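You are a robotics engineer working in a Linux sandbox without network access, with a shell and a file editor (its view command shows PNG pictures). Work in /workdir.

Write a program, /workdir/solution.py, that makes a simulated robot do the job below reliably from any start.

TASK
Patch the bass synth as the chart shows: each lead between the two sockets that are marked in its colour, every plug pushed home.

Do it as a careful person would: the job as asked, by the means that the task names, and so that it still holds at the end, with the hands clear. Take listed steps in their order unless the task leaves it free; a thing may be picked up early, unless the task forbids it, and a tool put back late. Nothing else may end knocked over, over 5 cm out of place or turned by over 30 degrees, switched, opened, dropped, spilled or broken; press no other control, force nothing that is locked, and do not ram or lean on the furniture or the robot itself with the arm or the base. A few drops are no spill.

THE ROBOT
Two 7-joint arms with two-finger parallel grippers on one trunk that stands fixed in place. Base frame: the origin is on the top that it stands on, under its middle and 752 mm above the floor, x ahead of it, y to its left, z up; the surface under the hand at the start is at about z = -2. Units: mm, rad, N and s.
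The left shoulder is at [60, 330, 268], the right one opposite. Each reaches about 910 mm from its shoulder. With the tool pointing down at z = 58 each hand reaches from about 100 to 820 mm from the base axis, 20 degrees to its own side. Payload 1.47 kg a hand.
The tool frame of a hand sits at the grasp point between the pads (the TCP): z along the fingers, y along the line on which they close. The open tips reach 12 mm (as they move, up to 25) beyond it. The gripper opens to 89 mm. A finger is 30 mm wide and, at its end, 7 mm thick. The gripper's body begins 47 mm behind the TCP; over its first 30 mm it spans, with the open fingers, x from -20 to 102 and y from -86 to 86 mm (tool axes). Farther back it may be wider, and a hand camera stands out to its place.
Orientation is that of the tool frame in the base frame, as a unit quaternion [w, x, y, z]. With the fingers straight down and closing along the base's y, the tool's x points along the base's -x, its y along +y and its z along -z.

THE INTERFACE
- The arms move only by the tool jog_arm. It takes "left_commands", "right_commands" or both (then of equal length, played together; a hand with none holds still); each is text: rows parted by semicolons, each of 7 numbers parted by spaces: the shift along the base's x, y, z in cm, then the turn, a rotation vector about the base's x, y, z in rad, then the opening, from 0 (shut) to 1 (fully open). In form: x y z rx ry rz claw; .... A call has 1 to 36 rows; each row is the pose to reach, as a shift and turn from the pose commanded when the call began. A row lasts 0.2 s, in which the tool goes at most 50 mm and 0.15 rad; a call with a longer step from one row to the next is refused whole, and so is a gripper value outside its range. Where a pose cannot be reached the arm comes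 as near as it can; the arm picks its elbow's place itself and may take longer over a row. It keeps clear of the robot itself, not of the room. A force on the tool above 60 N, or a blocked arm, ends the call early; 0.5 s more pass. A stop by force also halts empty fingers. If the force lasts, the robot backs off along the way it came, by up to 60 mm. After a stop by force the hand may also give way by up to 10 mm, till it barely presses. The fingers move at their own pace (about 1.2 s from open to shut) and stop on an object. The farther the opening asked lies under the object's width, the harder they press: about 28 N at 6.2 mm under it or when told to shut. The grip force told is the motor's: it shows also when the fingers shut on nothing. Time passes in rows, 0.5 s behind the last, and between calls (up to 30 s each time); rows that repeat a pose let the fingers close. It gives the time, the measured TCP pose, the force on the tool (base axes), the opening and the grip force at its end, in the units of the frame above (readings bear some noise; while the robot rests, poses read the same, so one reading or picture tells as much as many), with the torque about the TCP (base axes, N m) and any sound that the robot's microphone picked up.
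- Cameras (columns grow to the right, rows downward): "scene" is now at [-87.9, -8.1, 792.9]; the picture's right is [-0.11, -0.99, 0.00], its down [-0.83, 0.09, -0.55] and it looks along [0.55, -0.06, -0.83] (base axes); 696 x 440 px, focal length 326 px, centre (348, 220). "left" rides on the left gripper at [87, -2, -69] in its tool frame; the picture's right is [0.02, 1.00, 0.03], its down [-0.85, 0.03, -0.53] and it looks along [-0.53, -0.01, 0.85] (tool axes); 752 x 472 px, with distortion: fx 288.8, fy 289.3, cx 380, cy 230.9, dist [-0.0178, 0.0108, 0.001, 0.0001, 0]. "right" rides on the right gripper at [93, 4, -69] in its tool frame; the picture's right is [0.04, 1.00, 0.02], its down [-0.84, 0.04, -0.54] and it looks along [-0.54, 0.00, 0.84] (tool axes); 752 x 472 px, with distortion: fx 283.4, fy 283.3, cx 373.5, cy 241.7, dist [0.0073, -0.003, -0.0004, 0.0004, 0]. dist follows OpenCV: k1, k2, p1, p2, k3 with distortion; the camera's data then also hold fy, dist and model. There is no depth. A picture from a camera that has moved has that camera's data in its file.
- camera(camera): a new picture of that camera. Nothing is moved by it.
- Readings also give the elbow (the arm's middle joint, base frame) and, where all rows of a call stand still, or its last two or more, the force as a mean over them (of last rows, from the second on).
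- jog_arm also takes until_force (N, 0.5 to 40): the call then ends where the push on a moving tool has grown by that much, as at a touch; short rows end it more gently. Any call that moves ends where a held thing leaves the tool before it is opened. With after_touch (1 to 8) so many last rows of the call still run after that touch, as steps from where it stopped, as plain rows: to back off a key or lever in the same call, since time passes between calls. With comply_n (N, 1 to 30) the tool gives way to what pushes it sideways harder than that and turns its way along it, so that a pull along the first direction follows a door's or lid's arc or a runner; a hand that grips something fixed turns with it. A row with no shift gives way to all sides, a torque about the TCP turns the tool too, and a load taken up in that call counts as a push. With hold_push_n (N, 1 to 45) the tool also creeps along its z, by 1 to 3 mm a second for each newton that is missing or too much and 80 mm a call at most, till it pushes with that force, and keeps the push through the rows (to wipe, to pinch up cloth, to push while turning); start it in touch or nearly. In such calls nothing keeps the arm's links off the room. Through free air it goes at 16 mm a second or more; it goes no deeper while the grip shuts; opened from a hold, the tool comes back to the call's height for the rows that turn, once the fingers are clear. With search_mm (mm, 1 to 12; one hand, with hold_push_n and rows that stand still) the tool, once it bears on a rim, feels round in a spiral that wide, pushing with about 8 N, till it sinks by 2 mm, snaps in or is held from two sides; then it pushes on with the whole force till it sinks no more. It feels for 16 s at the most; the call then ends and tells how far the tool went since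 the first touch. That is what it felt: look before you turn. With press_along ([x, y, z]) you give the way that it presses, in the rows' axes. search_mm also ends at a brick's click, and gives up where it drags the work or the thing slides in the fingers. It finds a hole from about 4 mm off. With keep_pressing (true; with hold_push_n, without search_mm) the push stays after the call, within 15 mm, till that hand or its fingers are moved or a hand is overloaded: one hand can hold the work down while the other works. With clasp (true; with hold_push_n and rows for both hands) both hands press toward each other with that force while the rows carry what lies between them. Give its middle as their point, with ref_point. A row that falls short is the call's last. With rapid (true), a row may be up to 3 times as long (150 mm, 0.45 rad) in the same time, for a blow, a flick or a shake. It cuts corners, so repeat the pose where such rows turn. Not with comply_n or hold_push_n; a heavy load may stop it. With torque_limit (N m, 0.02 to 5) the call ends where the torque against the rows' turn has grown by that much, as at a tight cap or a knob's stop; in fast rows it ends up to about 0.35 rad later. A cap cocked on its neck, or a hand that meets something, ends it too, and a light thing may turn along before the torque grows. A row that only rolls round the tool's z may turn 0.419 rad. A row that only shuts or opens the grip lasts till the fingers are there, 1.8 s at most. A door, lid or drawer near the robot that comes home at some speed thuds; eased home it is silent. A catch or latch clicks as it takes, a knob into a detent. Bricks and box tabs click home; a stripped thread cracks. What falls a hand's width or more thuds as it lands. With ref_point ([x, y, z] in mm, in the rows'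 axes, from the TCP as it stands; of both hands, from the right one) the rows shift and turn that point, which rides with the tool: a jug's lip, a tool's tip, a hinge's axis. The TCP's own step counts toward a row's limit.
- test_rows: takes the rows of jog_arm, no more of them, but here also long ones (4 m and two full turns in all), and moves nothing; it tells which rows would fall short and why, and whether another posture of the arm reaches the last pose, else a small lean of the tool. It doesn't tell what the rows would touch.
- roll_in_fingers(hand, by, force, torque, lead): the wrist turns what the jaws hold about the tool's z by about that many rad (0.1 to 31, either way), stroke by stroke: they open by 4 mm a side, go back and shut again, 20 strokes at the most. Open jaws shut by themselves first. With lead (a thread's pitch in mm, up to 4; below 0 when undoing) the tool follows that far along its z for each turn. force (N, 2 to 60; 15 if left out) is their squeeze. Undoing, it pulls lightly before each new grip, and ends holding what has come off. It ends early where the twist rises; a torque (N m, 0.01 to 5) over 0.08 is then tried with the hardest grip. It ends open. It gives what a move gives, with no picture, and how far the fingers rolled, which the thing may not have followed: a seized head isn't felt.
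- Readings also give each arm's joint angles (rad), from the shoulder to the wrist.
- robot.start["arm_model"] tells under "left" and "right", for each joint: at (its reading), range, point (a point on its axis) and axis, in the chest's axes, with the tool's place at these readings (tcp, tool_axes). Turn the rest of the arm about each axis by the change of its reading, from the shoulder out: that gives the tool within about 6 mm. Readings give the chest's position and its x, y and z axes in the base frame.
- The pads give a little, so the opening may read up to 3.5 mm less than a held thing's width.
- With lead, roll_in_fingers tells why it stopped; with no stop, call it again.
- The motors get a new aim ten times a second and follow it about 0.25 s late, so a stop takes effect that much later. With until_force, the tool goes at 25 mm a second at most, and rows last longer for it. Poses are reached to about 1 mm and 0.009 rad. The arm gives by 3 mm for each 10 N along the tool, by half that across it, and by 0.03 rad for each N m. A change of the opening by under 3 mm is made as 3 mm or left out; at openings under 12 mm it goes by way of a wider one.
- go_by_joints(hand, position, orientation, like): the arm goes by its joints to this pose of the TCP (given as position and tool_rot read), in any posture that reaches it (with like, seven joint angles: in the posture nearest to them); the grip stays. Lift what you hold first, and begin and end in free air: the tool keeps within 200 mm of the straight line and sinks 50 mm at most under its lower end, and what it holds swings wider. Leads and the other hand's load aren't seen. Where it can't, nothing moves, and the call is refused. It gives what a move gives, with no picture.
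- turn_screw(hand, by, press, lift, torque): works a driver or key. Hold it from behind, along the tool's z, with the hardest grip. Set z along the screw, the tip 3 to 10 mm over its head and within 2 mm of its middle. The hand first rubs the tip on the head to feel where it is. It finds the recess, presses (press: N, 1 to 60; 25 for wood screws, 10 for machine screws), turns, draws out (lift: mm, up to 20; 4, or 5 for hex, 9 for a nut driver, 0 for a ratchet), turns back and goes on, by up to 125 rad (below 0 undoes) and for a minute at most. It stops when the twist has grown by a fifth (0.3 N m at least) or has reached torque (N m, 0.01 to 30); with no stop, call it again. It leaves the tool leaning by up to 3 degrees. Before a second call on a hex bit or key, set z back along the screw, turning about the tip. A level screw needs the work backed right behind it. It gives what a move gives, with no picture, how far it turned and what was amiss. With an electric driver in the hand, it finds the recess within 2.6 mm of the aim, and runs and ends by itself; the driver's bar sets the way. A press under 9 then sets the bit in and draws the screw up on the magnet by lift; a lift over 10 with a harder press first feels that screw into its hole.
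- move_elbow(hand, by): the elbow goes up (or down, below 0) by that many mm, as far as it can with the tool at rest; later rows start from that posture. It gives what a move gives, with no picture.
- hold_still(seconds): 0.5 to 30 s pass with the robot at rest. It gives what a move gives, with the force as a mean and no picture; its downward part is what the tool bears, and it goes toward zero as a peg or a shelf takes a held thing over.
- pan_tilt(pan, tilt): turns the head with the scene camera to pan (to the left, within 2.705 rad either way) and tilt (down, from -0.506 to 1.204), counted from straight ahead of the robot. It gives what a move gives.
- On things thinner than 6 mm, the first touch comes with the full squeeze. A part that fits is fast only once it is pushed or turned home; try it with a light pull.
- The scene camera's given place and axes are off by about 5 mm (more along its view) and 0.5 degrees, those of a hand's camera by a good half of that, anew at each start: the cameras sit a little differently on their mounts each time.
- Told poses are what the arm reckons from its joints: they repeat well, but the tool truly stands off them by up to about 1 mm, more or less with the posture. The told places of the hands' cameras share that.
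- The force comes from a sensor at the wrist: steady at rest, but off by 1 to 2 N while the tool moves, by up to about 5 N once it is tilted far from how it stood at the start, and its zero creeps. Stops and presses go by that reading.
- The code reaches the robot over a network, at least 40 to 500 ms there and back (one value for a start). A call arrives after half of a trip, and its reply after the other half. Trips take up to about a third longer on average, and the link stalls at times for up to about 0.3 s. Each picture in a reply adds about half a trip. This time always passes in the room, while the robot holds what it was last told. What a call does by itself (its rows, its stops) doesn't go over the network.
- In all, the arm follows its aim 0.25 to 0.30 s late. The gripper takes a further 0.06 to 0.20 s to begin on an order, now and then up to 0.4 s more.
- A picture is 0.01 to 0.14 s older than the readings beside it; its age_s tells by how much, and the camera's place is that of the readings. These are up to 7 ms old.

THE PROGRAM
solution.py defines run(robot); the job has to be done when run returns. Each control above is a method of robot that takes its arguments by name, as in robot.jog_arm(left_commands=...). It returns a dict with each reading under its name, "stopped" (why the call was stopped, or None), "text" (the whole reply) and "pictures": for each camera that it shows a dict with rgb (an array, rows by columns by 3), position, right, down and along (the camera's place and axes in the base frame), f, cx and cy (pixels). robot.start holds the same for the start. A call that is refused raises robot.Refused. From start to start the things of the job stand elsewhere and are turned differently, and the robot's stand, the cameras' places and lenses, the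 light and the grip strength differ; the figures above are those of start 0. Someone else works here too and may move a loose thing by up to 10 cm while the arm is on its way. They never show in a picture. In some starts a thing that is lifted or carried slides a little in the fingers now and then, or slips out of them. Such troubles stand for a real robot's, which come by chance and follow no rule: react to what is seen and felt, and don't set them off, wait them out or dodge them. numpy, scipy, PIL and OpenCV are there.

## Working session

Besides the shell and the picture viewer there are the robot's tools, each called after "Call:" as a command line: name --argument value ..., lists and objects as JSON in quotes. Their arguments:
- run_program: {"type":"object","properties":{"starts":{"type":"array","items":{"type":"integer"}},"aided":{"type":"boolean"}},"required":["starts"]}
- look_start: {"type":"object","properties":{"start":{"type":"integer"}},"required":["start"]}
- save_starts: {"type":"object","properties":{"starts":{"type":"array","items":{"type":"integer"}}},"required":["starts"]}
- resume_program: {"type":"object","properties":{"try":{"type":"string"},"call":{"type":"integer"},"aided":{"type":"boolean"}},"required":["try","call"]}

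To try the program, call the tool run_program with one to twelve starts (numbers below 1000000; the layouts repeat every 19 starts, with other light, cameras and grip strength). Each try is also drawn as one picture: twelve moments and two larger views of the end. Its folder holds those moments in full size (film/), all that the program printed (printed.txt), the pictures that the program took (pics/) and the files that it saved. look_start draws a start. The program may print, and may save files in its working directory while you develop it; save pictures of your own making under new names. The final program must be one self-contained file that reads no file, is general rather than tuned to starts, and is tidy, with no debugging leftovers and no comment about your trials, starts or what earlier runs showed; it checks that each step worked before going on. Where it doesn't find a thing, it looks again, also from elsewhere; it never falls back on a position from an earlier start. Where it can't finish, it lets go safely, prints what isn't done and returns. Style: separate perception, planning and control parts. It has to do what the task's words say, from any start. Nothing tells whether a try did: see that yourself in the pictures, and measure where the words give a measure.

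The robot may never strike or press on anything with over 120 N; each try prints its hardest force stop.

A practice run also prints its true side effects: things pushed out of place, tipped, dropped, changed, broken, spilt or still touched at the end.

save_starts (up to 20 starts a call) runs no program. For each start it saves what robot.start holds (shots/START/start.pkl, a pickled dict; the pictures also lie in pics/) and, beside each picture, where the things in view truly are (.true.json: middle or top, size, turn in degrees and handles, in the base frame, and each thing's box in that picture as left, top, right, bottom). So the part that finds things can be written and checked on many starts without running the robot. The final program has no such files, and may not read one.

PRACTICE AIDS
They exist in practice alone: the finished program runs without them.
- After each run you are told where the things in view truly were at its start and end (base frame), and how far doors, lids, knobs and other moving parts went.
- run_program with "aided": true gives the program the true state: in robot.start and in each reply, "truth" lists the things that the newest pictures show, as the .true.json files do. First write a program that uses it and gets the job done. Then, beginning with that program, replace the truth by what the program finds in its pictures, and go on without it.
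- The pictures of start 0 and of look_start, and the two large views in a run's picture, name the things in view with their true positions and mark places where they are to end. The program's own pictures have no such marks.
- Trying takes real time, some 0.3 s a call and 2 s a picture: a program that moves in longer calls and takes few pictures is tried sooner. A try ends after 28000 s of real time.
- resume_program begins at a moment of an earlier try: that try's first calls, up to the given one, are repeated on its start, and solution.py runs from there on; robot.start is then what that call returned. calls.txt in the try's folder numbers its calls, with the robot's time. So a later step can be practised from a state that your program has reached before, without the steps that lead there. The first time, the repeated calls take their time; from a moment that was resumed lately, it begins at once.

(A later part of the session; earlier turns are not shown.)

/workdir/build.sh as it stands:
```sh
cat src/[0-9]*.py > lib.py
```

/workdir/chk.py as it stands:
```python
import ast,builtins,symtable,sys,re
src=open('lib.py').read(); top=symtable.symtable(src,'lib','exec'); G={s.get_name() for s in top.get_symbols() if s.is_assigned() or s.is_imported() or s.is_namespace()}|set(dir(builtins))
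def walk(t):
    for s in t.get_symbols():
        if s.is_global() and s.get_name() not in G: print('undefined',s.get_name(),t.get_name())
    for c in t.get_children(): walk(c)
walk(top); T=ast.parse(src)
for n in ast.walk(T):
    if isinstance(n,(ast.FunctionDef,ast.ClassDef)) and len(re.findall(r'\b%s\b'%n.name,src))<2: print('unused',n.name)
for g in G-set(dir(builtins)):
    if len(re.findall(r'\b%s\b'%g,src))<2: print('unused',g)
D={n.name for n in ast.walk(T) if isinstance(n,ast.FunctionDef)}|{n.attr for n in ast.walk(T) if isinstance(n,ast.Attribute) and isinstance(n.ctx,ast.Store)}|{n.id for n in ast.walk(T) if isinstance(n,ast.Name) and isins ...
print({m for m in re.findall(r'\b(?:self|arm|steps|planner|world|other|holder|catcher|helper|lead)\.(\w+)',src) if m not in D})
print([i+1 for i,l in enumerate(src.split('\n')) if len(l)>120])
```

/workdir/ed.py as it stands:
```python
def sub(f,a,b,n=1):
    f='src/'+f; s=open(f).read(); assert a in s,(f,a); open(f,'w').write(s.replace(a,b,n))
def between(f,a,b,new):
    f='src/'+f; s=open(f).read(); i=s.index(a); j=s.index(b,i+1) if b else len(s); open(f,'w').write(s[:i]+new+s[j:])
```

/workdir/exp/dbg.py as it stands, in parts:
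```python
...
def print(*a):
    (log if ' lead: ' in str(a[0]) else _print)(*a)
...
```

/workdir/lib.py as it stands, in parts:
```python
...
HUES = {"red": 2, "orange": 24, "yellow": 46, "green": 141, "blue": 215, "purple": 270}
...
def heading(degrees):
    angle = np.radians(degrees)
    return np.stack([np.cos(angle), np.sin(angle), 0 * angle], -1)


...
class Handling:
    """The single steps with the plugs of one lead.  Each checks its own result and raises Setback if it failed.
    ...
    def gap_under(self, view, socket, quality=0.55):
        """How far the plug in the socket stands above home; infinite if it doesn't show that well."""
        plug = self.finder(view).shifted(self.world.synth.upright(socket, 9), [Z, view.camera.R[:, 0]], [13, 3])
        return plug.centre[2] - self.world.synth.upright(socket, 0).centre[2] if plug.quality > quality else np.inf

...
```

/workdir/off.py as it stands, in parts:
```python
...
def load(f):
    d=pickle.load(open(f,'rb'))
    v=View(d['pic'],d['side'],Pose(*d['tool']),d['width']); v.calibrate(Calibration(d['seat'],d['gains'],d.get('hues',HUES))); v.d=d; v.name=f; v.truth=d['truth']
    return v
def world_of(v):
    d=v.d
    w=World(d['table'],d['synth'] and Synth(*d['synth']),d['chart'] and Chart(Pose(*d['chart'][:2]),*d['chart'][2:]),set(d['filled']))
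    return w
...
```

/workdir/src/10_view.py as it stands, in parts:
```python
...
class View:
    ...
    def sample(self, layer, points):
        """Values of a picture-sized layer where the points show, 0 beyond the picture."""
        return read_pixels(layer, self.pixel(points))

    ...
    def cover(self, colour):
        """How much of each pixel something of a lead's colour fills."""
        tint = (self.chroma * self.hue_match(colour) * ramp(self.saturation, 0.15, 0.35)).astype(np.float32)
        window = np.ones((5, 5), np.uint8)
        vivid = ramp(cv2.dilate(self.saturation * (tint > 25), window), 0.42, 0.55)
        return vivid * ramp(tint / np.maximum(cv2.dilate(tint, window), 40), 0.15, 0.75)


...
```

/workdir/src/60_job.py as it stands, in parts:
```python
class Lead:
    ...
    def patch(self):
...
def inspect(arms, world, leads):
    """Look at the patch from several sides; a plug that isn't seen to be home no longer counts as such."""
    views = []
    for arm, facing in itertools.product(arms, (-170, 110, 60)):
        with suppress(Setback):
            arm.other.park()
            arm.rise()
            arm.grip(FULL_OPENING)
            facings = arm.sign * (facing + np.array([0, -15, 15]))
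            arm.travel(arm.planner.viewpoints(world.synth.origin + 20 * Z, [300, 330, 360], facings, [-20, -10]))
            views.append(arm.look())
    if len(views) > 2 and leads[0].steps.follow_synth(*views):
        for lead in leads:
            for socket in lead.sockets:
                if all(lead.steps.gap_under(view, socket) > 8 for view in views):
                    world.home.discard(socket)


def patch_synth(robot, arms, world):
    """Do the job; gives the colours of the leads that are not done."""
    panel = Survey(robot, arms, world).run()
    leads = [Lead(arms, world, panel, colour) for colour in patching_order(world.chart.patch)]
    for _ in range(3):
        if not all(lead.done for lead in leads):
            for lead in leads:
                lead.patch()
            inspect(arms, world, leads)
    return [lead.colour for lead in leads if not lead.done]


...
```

```bash
cd /workdir && cat src/13_plugs.py src/10_view.py; cat t27.py
```

```text
# Points of a plug's coloured outline from the middle of its barrel: along, across, the edge's taper there, and the
# weights for a free plug and for a gripped one, whose sides are mirrored in the pads.
PLUG_SIDES = np.array([(t, s * r, *rest) for s in (1, -1) for t, r, *rest in (
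    (11, 7, 0, 1, 0), (6, 7, 0, 1, 0), (0, 7, 0, 1, 0), (-5, 7, 0, 1, 0), (-10, 7, 0, 1, 0), (-14.3, 6.15, 1, 1, 0),
    (-15.1, 5.35, 2, 1, 2), (-18.5, 4.15, 0, 0.8, 0.5), (-21, 3.8, 0, 0.8, 0.5), (-24, 3.35, 0, 0.8, 0.5),
    (-25.9, 2.7, 9, 0, 2))])
PLUG_END = np.array([(14, s * r, *rest) for s in (1, -1) for r, *rest in ((5.5, 1.3, 0), (4, 1.3, 1), (1.5, 1.3, 2))])


def outline_match(view, layer, centres, axes, scale, reach, gripped):
    """From 0 to 1: how well the layer has edges along the outlines of plugs so placed."""
    centres, axes = centres[:, None], axes[:, None]
    sight = unit(centres + scale * BARREL / 2 * axes - view.camera.p)
    slant = (sight * axes).sum(-1, keepdims=True)
    across, ahead = unit(np.cross(axes, sight)), unit(axes - slant * sight)
    t, r, taper, *side_weights = PLUG_SIDES.T[..., None]
    sides, side_normals = t * axes + r * across, unit(np.sign(r) * across - taper * ahead)
    t, r, *end_weights = PLUG_END.T[..., None]
    bulge = -np.sign(slant) * unit(sight - slant * axes) * np.sqrt(BARREL_RADIUS ** 2 - r ** 2)
    points = centres + scale * np.concatenate([sides, t * axes + r * across + bulge], 1)
    reach = reach * np.maximum(1, 1.15 * view.depth(centres) / view.focal[0])[..., None]
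    normals = reach * np.concatenate([side_normals, np.sign(t) * ahead], 1)
    contrast = view.sample(layer, points - normals) - view.sample(layer, points + normals)
    end_on = ramp(abs(slant).ravel(), 0.85, 1)
    return np.average(contrast, 1, np.r_[side_weights[gripped], end_weights[gripped]].ravel()) * (1 - 0.4 * end_on)


def slanting(yaw, rise):
    return heading(yaw) * np.cos(np.radians(rise)) + Z * np.sin(np.radians(rise))


def square_to(axis):
    """Two directions square to the axis and to each other."""
    return np.linalg.svd(axis[None])[2][1:]


class PlugFinder:
    """Finds plugs of one colour by fitting their outline to one or more pictures.

    A placing is a plug's centre and axis in one row.
    """

    def __init__(self, views, colour, world, gripped=False):
        self.views, self.colour, self.world, self.gripped = views, colour, world, gripped
        self.radius = BARREL_RADIUS * world.scale
        self.layers = [cv2.GaussianBlur(view.cover(colour), (0, 0), 0.8) for view in views]

    def lying(self):
        """The plugs that lie about, the clearest first."""
        plugs = []
        for view in self.views:
            for pixel in self._thick_spots(view):
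                if all(norm(view.pixel(plug.centre) - pixel) > 16 * view.focal[0] / view.depth(plug.centre)
                       for plug in plugs):
                    plug = self._settle(self._along_ray(view, pixel))
                    if plug.quality > 0.6 and self.world.distance(plug.centre) > 3:
                        plugs.append(plug)
        for plug in plugs:
            plug.quality -= 0.15 * (self._seen(plug.centre[None]).sum() < 2)
        plugs.sort(key=lambda plug: -plug.quality)
        return [plug for k, plug in enumerate(plugs) if all(norm(plug.centre - p.centre) > 11 for p in plugs[:k])]

    def again(self, plug):
        """A lying plug seen from nearer by."""
        axes = [turn(Z, yaw) @ plug.axis for yaw in range(-24, 25, 8)]
        plug = self._best(level_grid(plug.centre, 8, 2).reshape(-1, 3), axes)
        return self._polish(plug, [X, Y], [0.06 * np.cross(Z, plug.axis)])

    def hanging(self, around):
        """A plug that hangs on its cord near that point."""
        points = (level_grid(around, 100, 2.5)[..., None, :] + np.arange(-70, 71, 2.5)[:, None] * Z).reshape(-1, 3)
        for view in self.views:
            size = view.sample(self._thickness(view), points) * view.depth(points) / view.focal[0] / self.radius
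            points = points[(0.6 < size) & (size < 1.6)]
        axes = [-Z] + [slanting(yaw, -76) for yaw in range(0, 360, 60)]
        plug = self._best(np.vstack([around, points[::1 + len(points) // 3000]]), axes)
        return self._polish(plug, np.eye(3), 0.08 * square_to(plug.axis))

    def shifted(self, plug, directions, spans):
        """A plug that can only have shifted along the directions, by up to the spans."""
        shifts = np.array(list(itertools.product(*[np.arange(-span, span + 0.1) for span in spans])))
        return self._polish(self._best(plug.centre + shifts @ directions, [plug.axis]), 0.4 * np.array(directions))

    def ranged(self, plug):
        """A plug close before the camera; its size in the picture tells how far away it is."""
        sight = unit(plug.centre - self.views[0].camera.p)
        across = unit(np.cross(plug.axis, sight))
        plug = self.shifted(plug, [plug.axis, across], [12, 3])
        fits = [self._polish(Plug(plug.centre + farther * sight, plug.axis), [0.5 * plug.axis, 0.3 * across, sight])
                for farther in range(-12, 13, 4)]
        return max(fits, key=lambda fit: self._sharp_score(np.r_[fit.centre, fit.axis][None]))

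    def _seen(self, points):
        return np.array([(view.sample(view.open, points) > 0.5) & ~self.world.synth.hides(points, view.camera.p)
                         for view in self.views])

    def _score(self, placings, reach):
        centres, axes = placings[:, :3], unit(placings[:, 3:])
        seen = self._seen(centres)
        matches = [outline_match(view, layer, centres, axes, self.world.scale, reach, self.gripped)
                   for view, layer in zip(self.views, self.layers)]
        afloat = centres[:, 2] > self.world.floor(centres) + self.radius + 5
        return (matches * seen).sum(0) / np.maximum(seen.sum(0), 1 + afloat * (len(self.views) > 1))

    def _sharp_score(self, placings):
        return self._score(placings, 1.9) + self._score(placings, 0.7)

    def _best(self, centres, axes, slides=(0,)):
        placings = np.concatenate([np.c_[centres + slide * axis, np.tile(axis, (len(centres), 1))]
                                   for axis in axes for slide in slides])
        scores = [self._score(part, 2.6) for part in np.array_split(placings, 1 + len(placings) // 2000)]
        return Plug(*np.split(placings[np.concatenate(scores).argmax()], 2))

    def _polish(self, plug, shifts, swings=np.zeros((0, 3))):
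        """The best fit that steps of the centre and of the axis along the given vectors lead to."""
        start, steps = np.r_[plug.centre, plug.axis], block_diag(shifts, swings)
        counts, _ = climb(lambda x: self._sharp_score(start + x @ steps), np.zeros(len(steps)), np.ones(len(steps)), 5)
        best = start + counts @ steps
        return Plug(best[:3], unit(best[3:]), self._score(best[None], 1.9)[0])

    def _settle(self, plug):
        """The best fit near this plug; it is taken to lie flat unless another placing fits clearly better."""
        if self._seen(plug.centre[None]).sum() > 1:
            plug = self._polish(plug, np.diag([1.5, 1.5, 2.5]), 0.14 * square_to(plug.axis))
        flat = Plug(np.r_[plug.centre[:2], self.world.floor(plug.centre) + self.radius], heading(azimuth(plug.axis)))
        flat = self._polish(flat, [2 * X, 2 * Y], [0.1 * np.cross(Z, flat.axis)])
        return flat if flat.quality > plug.quality - 0.04 or plug.centre[2] < flat.centre[2] + 3 else plug

    def _thickness(self, view):
        mask = (view.cover(self.colour) * view.open > 0.5).astype(np.uint8)
        return cv2.GaussianBlur(cv2.distanceTransform(mask, cv2.DIST_L2, cv2.DIST_MASK_PRECISE), (0, 0), 1)

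    def _thick_spots(self, view):
        """Pixels where the colour is too wide for a cord."""
        thickness, spots = self._thickness(view), []
        for row, col in peaks(thickness[20:-20, 20:-20], 2.5, 10) + 20:
            point = view.at_height([col, row], self.world.table + self.radius)
            size = thickness[row, col] * view.depth(point) / view.focal[0] / self.radius
            if 0.62 < size < 2 and self.world.synth.outside(point) < 560 and point[0] > 120:
                spots.append((-view.chroma[row, col], col, row))
        return [np.array(spot[1:]) for spot in sorted(spots)[:14]]

    def _along_ray(self, view, pixel):
        """The best of many placings along the ray through a pixel."""
        levels = self.world.table + self.radius + np.arange(0, 140, CASE_HEIGHT * self.world.scale / 16)
        centres = np.array([view.at_height(pixel, z) for z in levels])
        filled = np.array([other.sample(layer, centres) > 0.5 for other, layer in zip(self.views, self.layers)])
        likely = (filled | ~self._seen(centres)).all(0) & (self.world.distance(centres) > 0)
        likely[0] = True
        axes = [slanting(yaw, rise) for yaw in range(0, 360, 15) for rise in (0, 30, -30, -65)]
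        return self._best(centres[likely], axes, (-7, -3.5, 0, 3.5, 7))


def finger_room(views, plug):
    """The opening with which the fingers come down on the least cord beside a lying plug, and how much that is."""
    across = heading(azimuth(plug.axis) + 90)
    leads, choices = [np.max([view.cover(colour) for colour in HUES], 0) for view in views], []
    for opening, drawback in ((28, 0), (22, 0.02), (36, 0.03), (44, 0.06)):
        sides = np.outer([1, -1], opening / 2 + np.arange(-1, 10)).reshape(-1, 1, 1)
        points = plug.centre - 3 * Z + sides * across + np.arange(-16, 15, 2)[:, None] * plug.axis
        covered = np.min([view.sample(layer, points) for view, layer in zip(views, leads)], 0)
        choices.append((drawback + covered.mean(), opening))
    return min(choices)[::-1]


# ---------------------------------------------------------------- perception

class View:
    """One picture, freed of distortion, with the pose of its camera."""

    def __init__(self, picture, side=None, tool=None, opening=FULL_OPENING):
        self.focal = np.array([picture["f"], picture.get("fy", picture["f"])], float)
        self.middle = np.array([picture["cx"], picture["cy"]], float)
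        self.rgb = np.ascontiguousarray(picture["rgb"], np.uint8)
        if "dist" in picture:
            lens = np.array([[self.focal[0], 0, self.middle[0]], [0, self.focal[1], self.middle[1]], [0, 0, 1]])
            maps = cv2.initUndistortRectifyMap(lens, np.array(picture["dist"], float), None, lens,
                                               self.rgb.shape[1::-1], cv2.CV_32FC1)
            self.rgb = cv2.remap(self.rgb, *maps, cv2.INTER_CUBIC, borderMode=cv2.BORDER_REPLICATE)
        axes = np.array([picture["right"], picture["down"], picture["along"]], float).T
        self.told = Pose(np.array(picture["position"], float), Rotation.from_matrix(axes).as_matrix())
        self.side, self.tool = side, tool
        self.calibrate(Calibration())
        self.open = self._past_hand(opening)

    def calibrate(self, calibration):
        self.camera = calibration.correct(self.told)
        self.gains, self.hues = calibration.gains.astype(np.float32), calibration.hues
        self.hue, self.saturation, value = cv2.split(cv2.cvtColor(self.rgb * self.gains, cv2.COLOR_RGB2HSV))
        self.chroma = self.saturation * value
        self.white = value - self.chroma

    def _past_hand(self, opening):
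        """1 where the camera's own hand is not in the way."""
        mask = np.ones(self.rgb.shape[:2], np.float32)
        if self.tool is not None:
            for block in hand_parts(opening)[:11]:
                corners = self.tool.to_base(block.reshape(-1, 3))
                corners = corners[self.depth(corners) > 5]
                if len(corners) > 2:
                    cv2.fillConvexPoly(mask, cv2.convexHull(self.pixel(corners).round().astype(np.int32)), 0)
        return cv2.erode(mask, np.ones((11, 11), np.uint8), borderValue=0)

    def overlook(self, points):
        """Leave out the part of the picture that a convex thing with these points fills."""
        pixels = self.pixel(points[self.depth(points) > 20])
        if len(pixels) > 2:
            cv2.fillConvexPoly(self.open, cv2.convexHull(pixels.round().astype(np.int32)), 0)

    def depth(self, points):
        return (points - self.camera.p) @ self.camera.R[:, 2]

    def pixel(self, points, camera=None):
        local = (camera or self.camera).to_local(points)
        return local[..., :2] / np.maximum(local[..., 2:], 1e-3) * self.focal + self.middle

    def ray(self, pixels):
        flat = (np.asarray(pixels, float) - self.middle) / self.focal
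        return unit(np.concatenate([flat, np.ones(flat.shape[:-1] + (1,))], -1) @ self.camera.R.T)

    def at_height(self, pixels, z):
        ray = self.ray(pixels)
        return self.camera.p + ray * ((z - self.camera.p[2]) / np.minimum(ray[..., 2], -1e-3))[..., None]

    def sample(self, layer, points):
        """Values of a picture-sized layer where the points show, 0 beyond the picture."""
        return read_pixels(layer, self.pixel(points))

    def hue_match(self, colour):
        """1 where the hue is nearer to this lead's than to its neighbours' on the colour wheel."""
        gaps = [wrap(hue - self.hues[colour]) for name, hue in self.hues.items() if name != colour]
        above = min(min(g for g in gaps if g > 0) / 2, 26)
        below = min(min(-g for g in gaps if g < 0) / 2, 26)
        off = wrap(self.hue - self.hues[colour])
        return ramp(np.minimum(above - off, off + below), -2, 2)

    def cover(self, colour):
        """How much of each pixel something of a lead's colour fills."""
        tint = (self.chroma * self.hue_match(colour) * ramp(self.saturation, 0.15, 0.35)).astype(np.float32)
        window = np.ones((5, 5), np.uint8)
        vivid = ramp(cv2.dilate(self.saturation * (tint > 25), window), 0.42, 0.55)
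        return vivid * ramp(tint / np.maximum(cv2.dilate(tint, window), 40), 0.15, 0.75)


@dataclass
class Calibration:
    """A camera's true seat against the told one (in its own axes), and how it shows colours."""
    seat: np.ndarray = field(default_factory=lambda: np.zeros(6))
    gains: np.ndarray = field(default_factory=lambda: np.ones(3))
    hues: dict = field(default_factory=HUES.copy)

    def correct(self, told):
        twist = Rotation.from_rotvec(np.radians(self.seat[3:])).as_matrix()
        return Pose(told.to_base(self.seat[:3]), told.R @ twist)


def read_pixels(layer, pixels):
    return ndimage.map_coordinates(layer, [pixels[..., 1], pixels[..., 0]], order=1, output=np.float32)


def level_grid(centre, half, step):
    """A square of level points around the centre, indexed by x and then y."""
    ticks = np.arange(-half, half + step / 2, step)
    return centre + ticks[:, None, None] * X + ticks[None, :, None] * Y


def peaks(layer, least, spacing):
    """Indices of the local maxima, the strongest first."""
    found = np.argwhere((layer >= ndimage.maximum_filter(layer, 5)) & (layer > least))
    kept = np.zeros((0, 2), int)
    for index in found[np.argsort(-layer[tuple(found.T)])][:2000]:
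        if not len(kept) or norm(kept - index).min() > spacing:
            kept = np.vstack([kept, index])
    return kept


def triangulate(views, pixels):
    """The point nearest to the rays through one pixel of each view."""
    across = [np.eye(3) - np.outer(ray, ray) for ray in (v.ray(px) for v, px in zip(views, pixels))]
    return np.linalg.solve(sum(across), sum(m @ v.camera.p for m, v in zip(across, views)))


def climb(score, start, steps, rounds=7):
    """The parameters near `start` with the highest score, and that score; `score` takes many at once."""
    moves = np.array(list(itertools.product(*[(0, -1, 1) if step else (0,) for step in steps]))) * steps
    best, top = np.array(start, float), None
    for _ in range(3 * rounds):
        scores = score(best + moves)
        best, top = best + moves[scores.argmax()], scores.max()
        if scores.argmax() == 0:
            moves, rounds = moves * 0.6, rounds - 1
            if not rounds:
                break
    return best, top
from off import *
d=sys.argv[1]; c=sys.argv[2]; ims=[]
for f in sorted(glob.glob(d+'/v*inspect.pkl'))[:6]:
    v=load(f); w=world_of(v); print(v.side,v.gains.round(2).tolist(),v.hues[c],end=' ')
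    row=[]
    for s in w.chart.patch[c]:
        F=PlugFinder([v],c,w); p=F.shifted(w.synth.upright(s,9),[Z,v.camera.R[:,0]],[13,3]); h=w.synth.upright(s,0)
        print(s,'%.1f q%.2f home q%.2f'%(p.centre[2]-h.centre[2],p.quality,F._score(np.r_[h.centre,h.axis][None],1.9)[0]),end=' ')
        row+=[crop(v.rgb,v.pixel(h.centre),35),crop(grey(v.cover(c)),v.pixel(h.centre),35)]
    print(); ims.append(np.vstack(row))
cv2.imwrite('v/t.jpg',np.hstack(ims)[...,::-1])
```

```bash
cd /workdir && cat > e.py <<'E'
from ed import *
sub('13_plugs.py','''def finger_room(views, plug):''','''def shows_bare(view, synth, socket):
    """Whether the socket's mouth shows, which a plug that is home would hide."""
    points = synth.socket(socket) + 2.5 * heading(np.arange(0, 360, 45)) + 2 * Z
    return view.sample(view.open, points).min() > 0.5 and view.sample(view.any_lead(), points).mean() < 0.3


def finger_room(views, plug):''')
sub('13_plugs.py','[np.max([view.cover(colour) for colour in HUES], 0) for view in views]','[view.any_lead() for view in views]')
sub('10_view.py','''

@dataclass
class Calibration''','''
    def any_lead(self):
        return np.max([self.cover(colour) for colour in HUES], 0)


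@dataclass
class Calibration''')
between('60_job.py','''        for lead in leads:
            for socket in lead.sockets:''','def patch_synth','''        for lead in leads:
            for socket in lead.sockets:
                seen_home = any(lead.steps.gap_under(view, socket) < 8 for view in views)
                if not seen_home and any(shows_bare(view, world.synth, socket) for view in views):
                    world.home.discard(socket)


''')
sub('60_job.py',"a plug that isn't seen to be home no longer counts as such","a plug that is seen to have left its place no longer counts as home")
E
python3 e.py; cat > t30.py <<'E'
from off import *
for d in sorted(glob.glob('runs/01[678]_*')):
    vs=[load(f) for f in sorted(glob.glob(d+'/v*inspect.pkl'))[:6]]
    if not vs: continue
    w=world_of(vs[-1]); out=[]
    for v in vs: l=v.any_lead(); v.any_lead=lambda l=l:l
    for c,ss in w.chart.patch.items():
        H=Handling(w,None,c)
        for s in ss:
            g=[H.gap_under(v,s) for v in vs]; b=sum(shows_bare(v,w.synth,s) for v in vs); n=sum(x<8 for x in g)
            out.append(f'{c[0]}{n}'+(f'/B{b}' if b else '')+('' if s in w.filled else '(empty)'))
    print(d[5:],*out,flush=True)
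E
python3 t30.py
```

```text
017_start191 r4 r6 p6 p5 g6 g4 o6 o6 b4 b3 y5 y4
017_start196 r2 r5 p2 p4 g5 g6 o0/B5(empty) o0/B5(empty) b0/B6(empty) b0/B6(empty) y2 y6
017_start198 r6 r4 p0/B3 p5 g5 g4 o5 o3 b2 b1 y0/B4(empty) y0/B6(empty)
017_start199 r4 r5 p3 p5 g4 g4 o6 o6 b5 b5 y0/B6(empty) y0/B5(empty)
017_start202 r4 r6 p4 p3 g5 g3 o5 o5 b4 b5 y2 y3
017_start203 r4 r4 p5 p4 g5 g3 o4 o5 b5 b5 y2 y5
017_start205 r4 r5 p2 p3 g3 g5 o6 o5 b6 b4 y5 y4
017_start206 r4 r6 p1 p1 g4 g4 o5 o5 b5 b4 y3 y3
017_start207 r3 r3 p4 p5 g4 g4 o6 o5 b6 b6 y3 y4
017_start208 r0/B5(empty) r0/B5(empty) p5 p6 g6 g4 o5 o4 b6 b3 y4 y4
018_start381 r5 r4 p6 p5 g5 g4 o5 o4 b5 b2 y4 y3
018_start386 r5 r5 p5 p5 g3 g4 o5 o3 b4 b4 y4 y4
018_start387 r4 r5 p5 p3 g4 g4 o5 o6 b5 b5 y5 y3
018_start388 r4 r6 p4 p3 g4 g3 o6 o4 b2 b0 y4 y2
018_start389 r4 r5 p5 p4 g6 g3 o5 o6 b5 b6 y3 y4
018_start391 r4 r5 p4 p3 g6 g5 o5 o5 b5 b3 y4 y5
018_start392 r5 r5 p5 p4 g4 g4 o5 o4 b4 b5 y2 y5
018_start393 r3 r5 p4 p4 g4 g2 o5 o5 b5 b4 y3 y5
018_start398 r5 r5 p5 p5 g4 g5 o6 o6 b6 b5 y4 y5
```

```bash
cd /workdir && cat > e.py <<'E'
from ed import *
between('60_job.py','''                seen_home = any(''','def patch_synth','''                bare = sum(shows_bare(view, world.synth, socket) for view in views)
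                if bare and bare > sum(lead.steps.gap_under(view, socket) < 8 for view in views):
                    world.home.discard(socket)


''')
E
python3 e.py; sh build.sh; python3 chk.py; cat mk.sh; echo "" > exp/e0.py; sh mk.sh exp/e0.py; tail -12 solution.py; python3 -c "import solution"; grep -n "" chk.py | head -30
```

```text
set()
[]
sh build.sh; cat lib.py $1 exp/dbg.py > solution.py; python3 -m py_compile solution.py
        text = self.text
        for a in (self, self.other):
            if not a.parked: a.look()
        scene(self.robot, 'ease'); self.text = text
    return ok
Arm.ease = ease
_run = run
def run(robot):
    t = time.time()
    try: _run(Spy(robot))
    except Exception: log(traceback.format_exc()); print(traceback.format_exc()[-400:])
    print('real %.0f s, cpu %.0f s, %d MB' % (time.time() - t, time.process_time(), __import__('resource').getrusage(0).ru_maxrss // 1024))
1:import ast,builtins,symtable,sys,re
2:src=open('lib.py').read(); top=symtable.symtable(src,'lib','exec'); G={s.get_name() for s in top.get_symbols() if s.is_assigned() or s.is_imported() or s.is_namespace()}|set(dir(builtins))
3:def walk(t):
4:    for s in t.get_symbols():
5:        if s.is_global() and s.get_name() not in G: print('undefined',s.get_name(),t.get_name())
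6:    for c in t.get_children(): walk(c)
7:walk(top); T=ast.parse(src)
8:for n in ast.walk(T):
9:    if isinstance(n,(ast.FunctionDef,ast.ClassDef)) and len(re.findall(r'\b%s\b'%n.name,src))<2: print('unused',n.name)
10:for g in G-set(dir(builtins)):
11:    if len(re.findall(r'\b%s\b'%g,src))<2: print('unused',g)
12:D={n.name for n in ast.walk(T) if isinstance(n,ast.FunctionDef)}|{n.attr for n in ast.walk(T) if isinstance(n,ast.Attribute) and isinstance(n.ctx,ast.Store)}|{n.id for n in ast.walk(T) if isinstance(n,ast.Name) and isinstance(n.ctx,ast.Store)}
13:print({m for m in re.findall(r'\b(?:self|arm|steps|planner|world|other|holder|catcher|helper|lead)\.(\w+)',src) if m not in D})
14:print([i+1 for i,l in enumerate(src.split('\n')) if len(l)>120])
```

Call:
run_program --starts '[2014,2016,2017,2018,2019,2024,2028,2029,2030,2031]'

```text
start 2014: the program ran to its end; ended at 1718 s after 733 calls; force stops 0; side effects: none; picture: runs/023_start2014/film.png
truly, at the start (base frame, mm): red patch lead middle [561.0, -459.0, 4.0]; red jack plug middle [467.0, -547.0, 5.0], turned -56.0 degrees; red jack plug middle [444.0, -513.0, 5.0], turned -56.0 degrees; yellow patch lead middle [577.0, -352.0, 3.0]; yellow jack plug middle [456.0, -305.0, 5.0], turned -126.0 degrees; yellow jack plug middle [480.0, -270.0, 5.0], turned -128.0 degrees; green patch lead middle [522.0, -392.0, 2.0]; green jack plug middle [396.0, -422.0, 5.0], turned -88.0 degrees; green jack plug middle [394.0, -382.0, 5.0], turned -87.0 degrees; blue patch lead middle [364.0, 285.0, 1.0]; blue jack plug middle [399.0, 161.0, 5.0], turned 4.0 degrees; blue jack plug middle [356.0, 158.0, 5.0], turned 1.0 degrees; orange patch lead middle [444.0, 286.0, 1.0]; orange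 jack plug middle [473.0, 160.0, 5.0], turned 1.0 degrees; orange jack plug middle [430.0, 159.0, 5.0], turned -1.0 degrees; purple patch lead middle [578.0, 285.0, 1.0]
truly, at the end (base frame, mm): red patch lead middle [520.0, -146.0, 177.0]; red jack plug middle [500.0, -66.0, 65.0], turned -31.0 degrees; red jack plug middle [496.0, -185.0, 65.0], turned 28.0 degrees; yellow patch lead middle [599.0, -135.0, 175.0]; yellow jack plug middle [553.0, -187.0, 65.0], turned 37.0 degrees; yellow jack plug middle [556.0, -108.0, 65.0], turned -56.0 degrees; green patch lead middle [495.0, -36.0, 84.0]; green jack plug middle [559.0, -28.0, 65.0], turned -49.0 degrees; green jack plug middle [498.0, -106.0, 65.0], turned 9.0 degrees; blue patch lead middle [543.0, 40.0, 190.0]; blue jack plug middle [502.0, 14.0, 65.0], turned -48.0 degrees; blue jack plug middle [561.0, 51.0, 65.0], turned -90.0 degrees; orange patch lead middle [549.0, -6.0, 189.0]; orange jack plug middle [501.0, -26.0, 65.0], turned -47.0 degrees; orange jack plug middle [560.0, 12.0, 65.0], turned -82.0 degrees; purple patch lead middle [545.0, -88.0, 130.0]
All leads are patched.
real 3738 s, cpu 30 s, 247 MB

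start 2016: the program ran to its end; ended at 1649 s after 747 calls; force stops 0; side effects: none; picture: runs/023_start2016/film.png
truly, at the start (base frame, mm): red patch lead middle [632.0, -335.0, -2.0]; red jack plug middle [507.0, -357.0, 2.0], turned -92.0 degrees; red jack plug middle [508.0, -316.0, 2.0], turned -93.0 degrees; yellow patch lead middle [579.0, -130.0, 6.0]; yellow jack plug middle [463.0, -183.0, 2.0], turned -76.0 degrees; yellow jack plug middle [454.0, -145.0, 2.0], turned -76.0 degrees; green patch lead middle [547.0, -247.0, -2.0]; green jack plug middle [425.0, -286.0, 2.0], turned -84.0 degrees; green jack plug middle [421.0, -244.0, 2.0], turned -86.0 degrees; blue patch lead middle [355.0, 400.0, -2.0]; blue jack plug middle [379.0, 275.0, 2.0], turned -1.0 degrees; blue jack plug middle [337.0, 275.0, 2.0], turned -3.0 degrees; orange patch lead middle [428.0, 443.0, -2.0]; orange jack plug middle [451.0, 318.0, 2.0], turned -2.0 degrees; orange jack plug middle [409.0, 319.0, 2.0], turned -3.0 degrees; purple patch lead middle [596.0, 445.0, -2.0]
truly, at the end (base frame, mm): red patch lead middle [604.0, 14.0, 162.0]; red jack plug middle [559.0, -56.0, 58.0], turned 44.0 degrees; red jack plug middle [552.0, 57.0, 58.0], turned -41.0 degrees; yellow patch lead middle [654.0, -1.0, 168.0]; yellow jack plug middle [613.0, -52.0, 58.0], turned 33.0 degrees; yellow jack plug middle [608.0, 23.0, 58.0], turned -43.0 degrees; green patch lead middle [626.0, 47.0, 163.0]; green jack plug middle [554.0, 19.0, 58.0], turned 36.0 degrees; green jack plug middle [603.0, 98.0, 58.0], turned -71.0 degrees; blue patch lead middle [593.0, 155.0, 180.0]; blue jack plug middle [546.0, 132.0, 58.0], turned -40.0 degrees; blue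 jack plug middle [598.0, 173.0, 58.0], turned -82.0 degrees; orange patch lead middle [594.0, 118.0, 180.0]; orange jack plug middle [549.0, 94.0, 58.0], turned -40.0 degrees; orange jack plug middle [601.0, 135.0, 58.0], turned -80.0 degrees; purple patch lead middle [604.0, 40.0, 122.0]
All leads are patched.
real 3284 s, cpu 32 s, 245 MB

start 2017: the program ran to its end; ended at 1611 s after 702 calls; force stops 0; side effects: none; picture: runs/023_start2017/film.png
truly, at the start (base frame, mm): red patch lead middle [535.0, -410.0, 3.0]; red jack plug middle [431.0, -489.0, 6.0], turned -64.0 degrees; red jack plug middle [413.0, -451.0, 6.0], turned -67.0 degrees; yellow patch lead middle [538.0, -265.0, 5.0]; yellow jack plug middle [411.0, -293.0, 6.0], turned -91.0 degrees; yellow jack plug middle [411.0, -250.0, 6.0], turned -93.0 degrees; green patch lead middle [538.0, -315.0, 3.0]; green jack plug middle [429.0, -385.0, 6.0], turned -68.0 degrees; green jack plug middle [414.0, -348.0, 6.0], turned -68.0 degrees; blue patch lead middle [376.0, 340.0, 4.0]; blue jack plug middle [365.0, 211.0, 6.0], turned -16.0 degrees; blue jack plug middle [325.0, 222.0, 6.0], turned -17.0 degrees; orange patch lead middle [410.0, 335.0, 4.0]; orange jack plug middle [450.0, 211.0, 6.0], turned 6.0 degrees; orange jack plug middle [410.0, 207.0, 6.0], turned 6.0 degrees; purple patch lead middle [535.0, 353.0, 3.0]
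truly, at the end (base frame, mm): red patch lead middle [544.0, -107.0, 176.0]; red jack plug middle [519.0, -24.0, 68.0], turned -46.0 degrees; red jack plug middle [519.0, -146.0, 67.0], turned 20.0 degrees; yellow patch lead middle [599.0, -129.0, 185.0]; yellow jack plug middle [578.0, -65.0, 67.0], turned -55.0 degrees; yellow jack plug middle [578.0, -146.0, 67.0], turned 36.0 degrees; green patch lead middle [578.0, -63.0, 170.0]; green jack plug middle [519.0, -65.0, 67.0], turned -6.0 degrees; green jack plug middle [578.0, 17.0, 67.0], turned -37.0 degrees; blue patch lead middle [561.0, 98.0, 189.0]; blue jack plug middle [578.0, 98.0, 67.0], turned -89.0 degrees; blue jack plug middle [519.0, 57.0, 68.0], turned -41.0 degrees; orange patch lead middle [572.0, 36.0, 191.0]; orange jack plug middle [519.0, 17.0, 67.0], turned -27.0 degrees; orange jack plug middle [578.0, 57.0, 67.0], turned -91.0 degrees; purple patch lead middle [574.0, -90.0, 188.0]
All leads are patched.
real 3407 s, cpu 38 s, 246 MB

start 2018: the program ran to its end; ended at 1731 s after 748 calls; force stops 0; side effects: none; picture: runs/023_start2018/film.png
truly, at the start (base frame, mm): red patch lead middle [549.0, -273.0, -4.0]; red jack plug middle [435.0, -338.0, 0.0], turned -71.0 degrees; red jack plug middle [422.0, -299.0, 0.0], turned -73.0 degrees; yellow patch lead middle [539.0, -126.0, -4.0]; yellow jack plug middle [409.0, -143.0, 0.0], turned -94.0 degrees; yellow jack plug middle [412.0, -101.0, 0.0], turned -95.0 degrees; green patch lead middle [592.0, -179.0, -1.0]; green jack plug middle [468.0, -223.0, 0.0], turned -82.0 degrees; green jack plug middle [463.0, -183.0, 0.0], turned -83.0 degrees; blue patch lead middle [390.0, 464.0, -4.0];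 blue jack plug middle [393.0, 333.0, 0.0], turned -10.0 degrees; blue jack plug middle [351.0, 340.0, 0.0], turned -12.0 degrees; orange patch lead middle [446.0, 495.0, -2.0]; orange jack plug middle [473.0, 367.0, 0.0], turned 0.0 degrees; orange jack plug middle [432.0, 366.0, 0.0], turned 0.0 degrees; purple patch lead middle [522.0, 482.0, -3.0]
truly, at the end (base frame, mm): red patch lead middle [478.0, 10.0, 178.0]; red jack plug middle [474.0, 90.0, 63.0], turned -46.0 degrees; red jack plug middle [463.0, -35.0, 63.0], turned 11.0 degrees; yellow patch lead middle [582.0, 4.0, 166.0]; yellow jack plug middle [523.0, -41.0, 63.0], turned 19.0 degrees; yellow jack plug middle [531.0, 42.0, 63.0], turned -37.0 degrees; green patch lead middle [557.0, 73.0, 162.0]; green jack plug middle [471.0, 48.0, 63.0], turned 33.0 degrees; green jack plug middle [538.0, 126.0, 63.0], turned -41.0 degrees; blue patch lead middle [497.0, 235.0, 169.0]; blue jack plug middle [546.0, 209.0, 63.0], turned -84.0 degrees; blue jack plug middle [482.0, 173.0, 63.0], turned -35.0 degrees; orange patch lead middle [486.0, 197.0, 103.0]; orange jack plug middle [542.0, 167.0, 63.0], turned -98.0 degrees; orange jack plug middle [478.0, 131.0, 63.0], turned -30.0 degrees; purple patch lead middle [516.0, 62.0, 111.0]
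All leads are patched.
real 3718 s, cpu 35 s, 246 MB

start 2019: the program ran to its end; ended at 1657 s after 743 calls; force stops 0; side effects: none; picture: runs/023_start2019/film.png
truly, at the start (base frame, mm): red patch lead middle [554.0, -383.0, 4.0]; red jack plug middle [450.0, -460.0, 6.0], turned -62.0 degrees; red jack plug middle [431.0, -425.0, 6.0], turned -62.0 degrees; yellow patch lead middle [557.0, -276.0, 2.0]; yellow jack plug middle [426.0, -280.0, 6.0], turned -101.0 degrees; yellow jack plug middle [433.0, -238.0, 6.0], turned -103.0 degrees; green patch lead middle [555.0, -336.0, 5.0]; green jack plug middle [429.0, -373.0, 6.0], turned -86.0 degrees; green jack plug middle [426.0, -332.0, 6.0], turned -86.0 degrees; blue patch lead middle [321.0, 317.0, 2.0]; blue jack plug middle [373.0, 195.0, 6.0], turned 5.0 degrees; blue jack plug middle [329.0, 192.0, 6.0], turned 2.0 degrees; orange patch lead middle [404.0, 356.0, 2.0]; orange jack plug middle [443.0, 231.0, 6.0], turned 5.0 degrees; orange jack plug middle [401.0, 226.0, 6.0], turned 3.0 degrees; purple patch lead middle [456.0, 313.0, 7.0]
truly, at the end (base frame, mm): red patch lead middle [478.0, -75.0, 105.0]; red jack plug middle [519.0, -31.0, 69.0], turned -10.0 degrees; red jack plug middle [523.0, -156.0, 69.0], turned 25.0 degrees; yellow patch lead middle [605.0, -132.0, 188.0]; yellow jack plug middle [580.0, -71.0, 69.0], turned -54.0 degrees; yellow jack plug middle [583.0, -154.0, 69.0], turned 47.0 degrees; green patch lead middle [511.0, -5.0, 87.0]; green jack plug middle [578.0, 12.0, 69.0], turned -74.0 degrees; green jack plug middle [520.0, -73.0, 69.0], turned -13.0 degrees; blue patch lead middle [546.0, 34.0, 113.0]; blue jack plug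 middle [575.0, 95.0, 69.0], turned -93.0 degrees; blue jack plug middle [516.0, 52.0, 69.0], turned -61.0 degrees; orange patch lead middle [551.0, 42.0, 195.0]; orange jack plug middle [517.0, 10.0, 69.0], turned -43.0 degrees; orange jack plug middle [576.0, 54.0, 69.0], turned -83.0 degrees; purple patch lead middle [567.0, -105.0, 194.0]
All leads are patched.
real 3679 s, cpu 30 s, 247 MB

start 2024: the program ran to its end; ended at 1523 s after 765 calls; force stops 0; side effects: none; picture: runs/023_start2024/film.png
truly, at the start (base frame, mm): red patch lead middle [503.0, -422.0, -5.0]; red jack plug middle [375.0, -448.0, -1.0], turned -90.0 degrees; red jack plug middle [375.0, -406.0, -1.0], turned -92.0 degrees; yellow patch lead middle [555.0, -246.0, -5.0]; yellow jack plug middle [426.0, -268.0, -1.0], turned -92.0 degrees; yellow jack plug middle [427.0, -225.0, -1.0], turned -94.0 degrees; green patch lead middle [541.0, -304.0, -3.0]; green jack plug middle [416.0, -343.0, -1.0], turned -84.0 degrees; green jack plug middle [412.0, -303.0, -1.0], turned -84.0 degrees; blue patch lead middle [340.0, 411.0, -4.0]; blue jack plug middle [331.0, 282.0, -1.0], turned -14.0 degrees; blue jack plug middle [289.0, 292.0, -1.0], turned -17.0 degrees; orange patch lead middle [388.0, 380.0, -3.0]; orange jack plug middle [426.0, 255.0, -1.0], turned 6.0 degrees; orange jack plug middle [385.0, 251.0, -1.0], turned 6.0 degrees; purple patch lead middle [517.0, 382.0, -5.0]
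truly, at the end (base frame, mm): red patch lead middle [473.0, -57.0, 98.0]; red jack plug middle [508.0, -4.0, 61.0], turned -36.0 degrees; red jack plug middle [531.0, -126.0, 61.0], turned 8.0 degrees; yellow patch lead middle [609.0, -90.0, 180.0]; yellow jack plug middle [575.0, -33.0, 61.0], turned -45.0 degrees; yellow jack plug middle [590.0, -115.0, 61.0], turned 55.0 degrees; green patch lead middle [495.0, 24.0, 80.0]; green jack plug middle [560.0, 48.0, 61.0], turned -69.0 degrees; green jack plug middle [516.0, -44.0, 61.0], turned -3.0 degrees; blue patch lead middle [528.0, 125.0, 183.0]; blue jack plug middle [544.0, 129.0, 61.0], turned -106.0 degrees; blue jack plug middle [493.0, 77.0, 61.0], turned -37.0 degrees; orange patch lead middle [555.0, 60.0, 183.0]; orange jack plug middle [501.0, 37.0, 61.0], turned -14.0 degrees; orange jack plug middle [552.0, 88.0, 61.0], turned -76.0 degrees; purple patch lead middle [567.0, -68.0, 186.0]
All leads are patched.
real 3498 s, cpu 35 s, 248 MB

start 2028: the program ran to its end; ended at 1576 s after 730 calls; force stops 0; side effects: none; picture: runs/023_start2028/film.png
truly, at the start (base frame, mm): red patch lead middle [455.0, -397.0, 2.0]; red jack plug middle [329.0, -369.0, 6.0], turned -114.0 degrees; red jack plug middle [346.0, -331.0, 6.0], turned -116.0 degrees; yellow patch lead middle [577.0, -183.0, 4.0]; yellow jack plug middle [451.0, -208.0, 6.0], turned -91.0 degrees; yellow jack plug middle [452.0, -167.0, 6.0], turned -92.0 degrees; green patch lead middle [487.0, -165.0, 2.0]; green jack plug middle [363.0, -198.0, 6.0], turned -87.0 degrees; green jack plug middle [361.0, -156.0, 6.0], turned -88.0 degrees; blue patch lead middle [368.0, 459.0, 2.0]; blue jack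 plug middle [380.0, 331.0, 6.0], turned -7.0 degrees; blue jack plug middle [338.0, 336.0, 6.0], turned -8.0 degrees; orange patch lead middle [437.0, 436.0, 3.0]; orange jack plug middle [461.0, 310.0, 6.0], turned -1.0 degrees; orange jack plug middle [420.0, 311.0, 6.0], turned -2.0 degrees; purple patch lead middle [570.0, 447.0, 2.0]
truly, at the end (base frame, mm): red patch lead middle [543.0, 22.0, 174.0]; red jack plug middle [496.0, -39.0, 63.0], turned 31.0 degrees; red jack plug middle [507.0, 75.0, 63.0], turned -51.0 degrees; yellow patch lead middle [593.0, -4.0, 178.0]; yellow jack plug middle [551.0, -44.0, 63.0], turned 16.0 degrees; yellow jack plug middle [558.0, 32.0, 63.0], turned -47.0 degrees; green patch lead middle [508.0, 71.0, 98.0]; green jack plug middle [565.0, 107.0, 63.0], turned -60.0 degrees; green jack plug middle [503.0, 37.0, 63.0], turned 41.0 degrees; blue patch lead middle [564.0, 166.0, 185.0]; blue jack plug middle [514.0, 151.0, 63.0], turned -47.0 degrees; blue jack plug middle [572.0, 183.0, 63.0], turned -84.0 degrees; orange patch lead middle [559.0, 131.0, 185.0]; orange jack plug middle [510.0, 113.0, 63.0], turned -35.0 degrees; orange jack plug middle [569.0, 145.0, 63.0], turned -88.0 degrees; purple patch lead middle [548.0, 55.0, 134.0]
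All leads are patched.
real 3503 s, cpu 39 s, 246 MB

start 2029: the program ran to its end; ended at 1658 s after 963 calls; force stops 0; side effects: none; picture: runs/023_start2029/film.png
truly, at the start (base frame, mm): red patch lead middle [538.0, -371.0, -2.0]; red jack plug middle [434.0, -445.0, 0.0], turned -68.0 degrees; red jack plug middle [418.0, -407.0, 0.0], turned -68.0 degrees; yellow patch lead middle [512.0, -244.0, -4.0]; yellow jack plug middle [386.0, -259.0, 0.0], turned -95.0 degrees; yellow jack plug middle [389.0, -218.0, 0.0], turned -96.0 degrees; green patch lead middle [553.0, -308.0, -2.0]; green jack plug middle [434.0, -354.0, 0.0], turned -81.0 degrees; green jack plug middle [428.0, -314.0, 0.0], turned -81.0 degrees; blue patch lead middle [301.0, 295.0, -4.0]; blue jack plug middle [361.0, 182.0, 0.0], turned 16.0 degrees; blue jack plug middle [321.0, 171.0, 0.0], turned 14.0 degrees; orange patch lead middle [398.0, 362.0, -4.0]; orange jack plug middle [435.0, 240.0, 0.0], turned 5.0 degrees; orange jack plug middle [393.0, 236.0, 0.0], turned 3.0 degrees; purple patch lead middle [549.0, 352.0, -4.0]
truly, at the end (base frame, mm): red patch lead middle [557.0, -78.0, 166.0]; red jack plug middle [530.0, -1.0, 56.0], turned -41.0 degrees; red jack plug middle [537.0, -114.0, 56.0], turned 30.0 degrees; yellow patch lead middle [624.0, -91.0, 167.0]; yellow jack plug middle [587.0, -35.0, 56.0], turned -50.0 degrees; yellow jack plug middle [591.0, -110.0, 56.0], turned 87.0 degrees; green patch lead middle [563.0, -39.0, 161.0]; green jack plug middle [582.0, 40.0, 56.0], turned -76.0 degrees; green jack plug middle [532.0, -39.0, 56.0], turned 26.0 degrees; blue patch lead middle [558.0, 106.0, 179.0]; blue jack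 plug middle [525.0, 73.0, 56.0], turned -42.0 degrees; blue jack plug middle [577.0, 114.0, 56.0], turned -82.0 degrees; orange patch lead middle [571.0, 61.0, 178.0]; orange jack plug middle [527.0, 36.0, 56.0], turned -42.0 degrees; orange jack plug middle [579.0, 77.0, 56.0], turned -78.0 degrees; purple patch lead middle [582.0, -65.0, 176.0]
All leads are patched.
real 3724 s, cpu 49 s, 256 MB

start 2030: the program ran to its end; ended at 2055 s after 808 calls; force stops 0; side effects: none; picture: runs/023_start2030/film.png
truly, at the start (base frame, mm): red patch lead middle [420.0, -547.0, -6.0]; red jack plug middle [294.0, -571.0, -3.0], turned -91.0 degrees; red jack plug middle [295.0, -529.0, -3.0], turned -93.0 degrees; yellow patch lead middle [467.0, -369.0, -6.0]; yellow jack plug middle [343.0, -400.0, -3.0], turned -88.0 degrees; yellow jack plug middle [341.0, -358.0, -3.0], turned -90.0 degrees; green patch lead middle [439.0, -452.0, -6.0]; green jack plug middle [315.0, -485.0, -3.0], turned -87.0 degrees; green jack plug middle [313.0, -443.0, -3.0], turned -89.0 degrees; blue patch lead middle [377.0, 262.0, -6.0]; blue jack plug middle [402.0, 137.0, -3.0], turned 0.0 degrees; blue jack plug middle [361.0, 137.0, -3.0], turned -2.0 degrees; orange patch lead middle [479.0, 218.0, -7.0]; orange jack plug middle [477.0, 90.0, -3.0], turned -13.0 degrees; orange jack plug middle [436.0, 99.0, -3.0], turned -15.0 degrees; purple patch lead middle [548.0, 255.0, -4.0]
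truly, at the end (base frame, mm): red patch lead middle [530.0, -199.0, 172.0]; red jack plug middle [494.0, -260.0, 54.0], turned 36.0 degrees; red jack plug middle [504.0, -147.0, 54.0], turned -50.0 degrees; yellow patch lead middle [580.0, -281.0, 129.0]; yellow jack plug middle [556.0, -190.0, 54.0], turned -63.0 degrees; yellow jack plug middle [549.0, -265.0, 54.0], turned 13.0 degrees; green patch lead middle [581.0, -197.0, 125.0]; green jack plug middle [501.0, -185.0, 54.0], turned -22.0 degrees; green jack plug middle [563.0, -114.0, 54.0], turned -78.0 degrees; blue patch lead middle [551.0, -46.0, 178.0]; blue jack plug middle [511.0, -71.0, 54.0], turned -50.0 degrees; blue jack plug middle [570.0, -38.0, 54.0], turned -88.0 degrees; orange patch lead middle [554.0, -89.0, 177.0]; orange jack plug middle [508.0, -109.0, 54.0], turned -48.0 degrees; orange jack plug middle [566.0, -76.0, 54.0], turned -90.0 degrees; purple patch lead middle [553.0, -173.0, 98.0]
All leads are patched.
real 4121 s, cpu 70 s, 247 MB

start 2031: the program ran to its end; ended at 1710 s after 796 calls; force stops 0; side effects: none; picture: runs/023_start2031/film.png
truly, at the start (base frame, mm): red patch lead middle [534.0, -458.0, 1.0]; red jack plug middle [404.0, -463.0, 5.0], turned -99.0 degrees; red jack plug middle [410.0, -420.0, 5.0], turned -103.0 degrees; yellow patch lead middle [607.0, -231.0, 1.0]; yellow jack plug middle [481.0, -263.0, 5.0], turned -87.0 degrees; yellow jack plug middle [478.0, -219.0, 5.0], turned -91.0 degrees; green patch lead middle [570.0, -307.0, 2.0]; green jack plug middle [455.0, -370.0, 5.0], turned -73.0 degrees; green jack plug middle [442.0, -328.0, 5.0], turned -75.0 degrees; blue patch lead middle [324.0, 349.0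, 1.0]; blue jack plug middle [373.0, 229.0, 5.0], turned 11.0 degrees; blue jack plug middle [331.0, 220.0, 5.0], turned 8.0 degrees; orange patch lead middle [408.0, 356.0, 1.0]; orange jack plug middle [448.0, 232.0, 5.0], turned 6.0 degrees; orange jack plug middle [404.0, 227.0, 5.0], turned 3.0 degrees; purple patch lead middle [560.0, 402.0, 1.0]
truly, at the end (base frame, mm): red patch lead middle [501.0, -42.0, 104.0]; red jack plug middle [538.0, 10.0, 68.0], turned -36.0 degrees; red jack plug middle [555.0, -114.0, 68.0], turned 4.0 degrees; yellow patch lead middle [644.0, -52.0, 186.0]; yellow jack plug middle [615.0, -105.0, 68.0], turned 30.0 degrees; yellow jack plug middle [603.0, -23.0, 68.0], turned -32.0 degrees; green patch lead middle [589.0, -33.0, 162.0]; green jack plug middle [592.0, 59.0, 68.0], turned -67.0 degrees; green jack plug middle [543.0, -31.0, 68.0], turned 19.0 degrees; blue patch lead middle [571.0, 122.0, 193.0]; blue jack plug middle [526.0, 92.0, 68.0], turned -37.0 degrees; blue jack plug middle [580.0, 141.0, 68.0], turned -84.0 degrees; orange patch lead middle [576.0, 81.0, 194.0]; orange jack plug middle [532.0, 51.0, 68.0], turned -38.0 degrees; orange jack plug middle [586.0, 100.0, 68.0], turned -85.0 degrees; purple patch lead middle [586.0, -9.0, 120.0]
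All leads are patched.
real 3683 s, cpu 33 s, 256 MB
```

```bash
cd /workdir; cp -r src src_old6; cp lib.py lib_023.py; for d in runs/023_*; do echo "== $d"; grep -n " lead: \|!! \|leant\|REFUSED\|thud\|out of reach" $d/log.txt | grep -v "next_step" | cut -c1-230 | head -14; done; cat lg.py | head -30
```

```text
== runs/023_start2014
== runs/023_start2016
== runs/023_start2017
== runs/023_start2018
== runs/023_start2019
== runs/023_start2024
== runs/023_start2028
== runs/023_start2029
179:yellow lead: the hanging plug could not be caught
== runs/023_start2030
339:#266 672.8 r swing<travel<find_loose_plug [285.2, -576.4, 233.7] F [-0.4, -0.2, 0.0] w 88.7 q [-1.  -0.6  0.   2.7  0.4  1.  -1.2] dq 0.03  ['the right upper arm leant on something, up to 5 N']
== runs/023_start2031
390:#305 647.9 r pick_up [480.2, -365.4, 38.4] F [0.3, -0.8, 3.1] w 27.7   ['the right upper arm leant on something, up to 5 N']
391:#306 652.0 r pick_up [481.0, -364.4, 23.7] F [0.3, -0.8, 2.9] w 27.7 M [0.1, -0.31, -0.11]  {'until_force': 3} ['the right upper arm leant on something, up to 19 N', 'stopped in row 17 (right hand): FORCE']
392:#307 653.0 r pick_up [481.0, -364.4, 23.8] F [0.3, -0.9, 2.9] w 27.7   ['the right upper arm leant on something, up to 12 N']
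393:#308 654.5 r grip<pinch<close_on [480.9, -364.4, 24.5] F [0.3, -0.9, 3.3] w 14.4   ['the right upper arm leant on something, up to 11 N']
394:#309 660.3 r pick_up [479.8, -365.2, 148.9] F [0.4, -1.1, 2.5] w 14.4  {'until_force': 4.0} ['the right upper arm leant on something, up to 11 N']
import sys,re,numpy as np
# condensed: setbacks, synth moves, large forces
for d in sys.argv[1:]:
    print('##',d); last=None; n='0'
    for l in open(d+'/log.txt'):
        l=l.rstrip()
        m=re.match(r'#(\d+) ([\d.]+)?',l)
        if m: n=m.group(1)
        if l.startswith('====='): print(l,n)
        elif '!! next_step' in l or '!! step' in l: print('  ',n,l.strip().replace('next_step ',''))
        elif '> locate' in l:
            v=np.array([float(x) for x in re.findall(r'-?\d+\.\d*',l)])
            if last is None or np.linalg.norm(v[:2]-last[:2])>4 or abs(v[3]-last[3])>1.5: print('  ',n,'synth',v.tolist())
            last=v
        elif m and ' F [' in l and 'push_home' not in l and 'sink' not in l and 'feel_for' not in l:
            f=np.array(eval(re.search(r' F (\[.*?\])',l).group(1)))
            if np.linalg.norm(f)>6.5 or 'heard' in l or 'left the' in l: print('  ',l[:60],f,l[l.find("['"):][:80] if "['" in l else '')
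```

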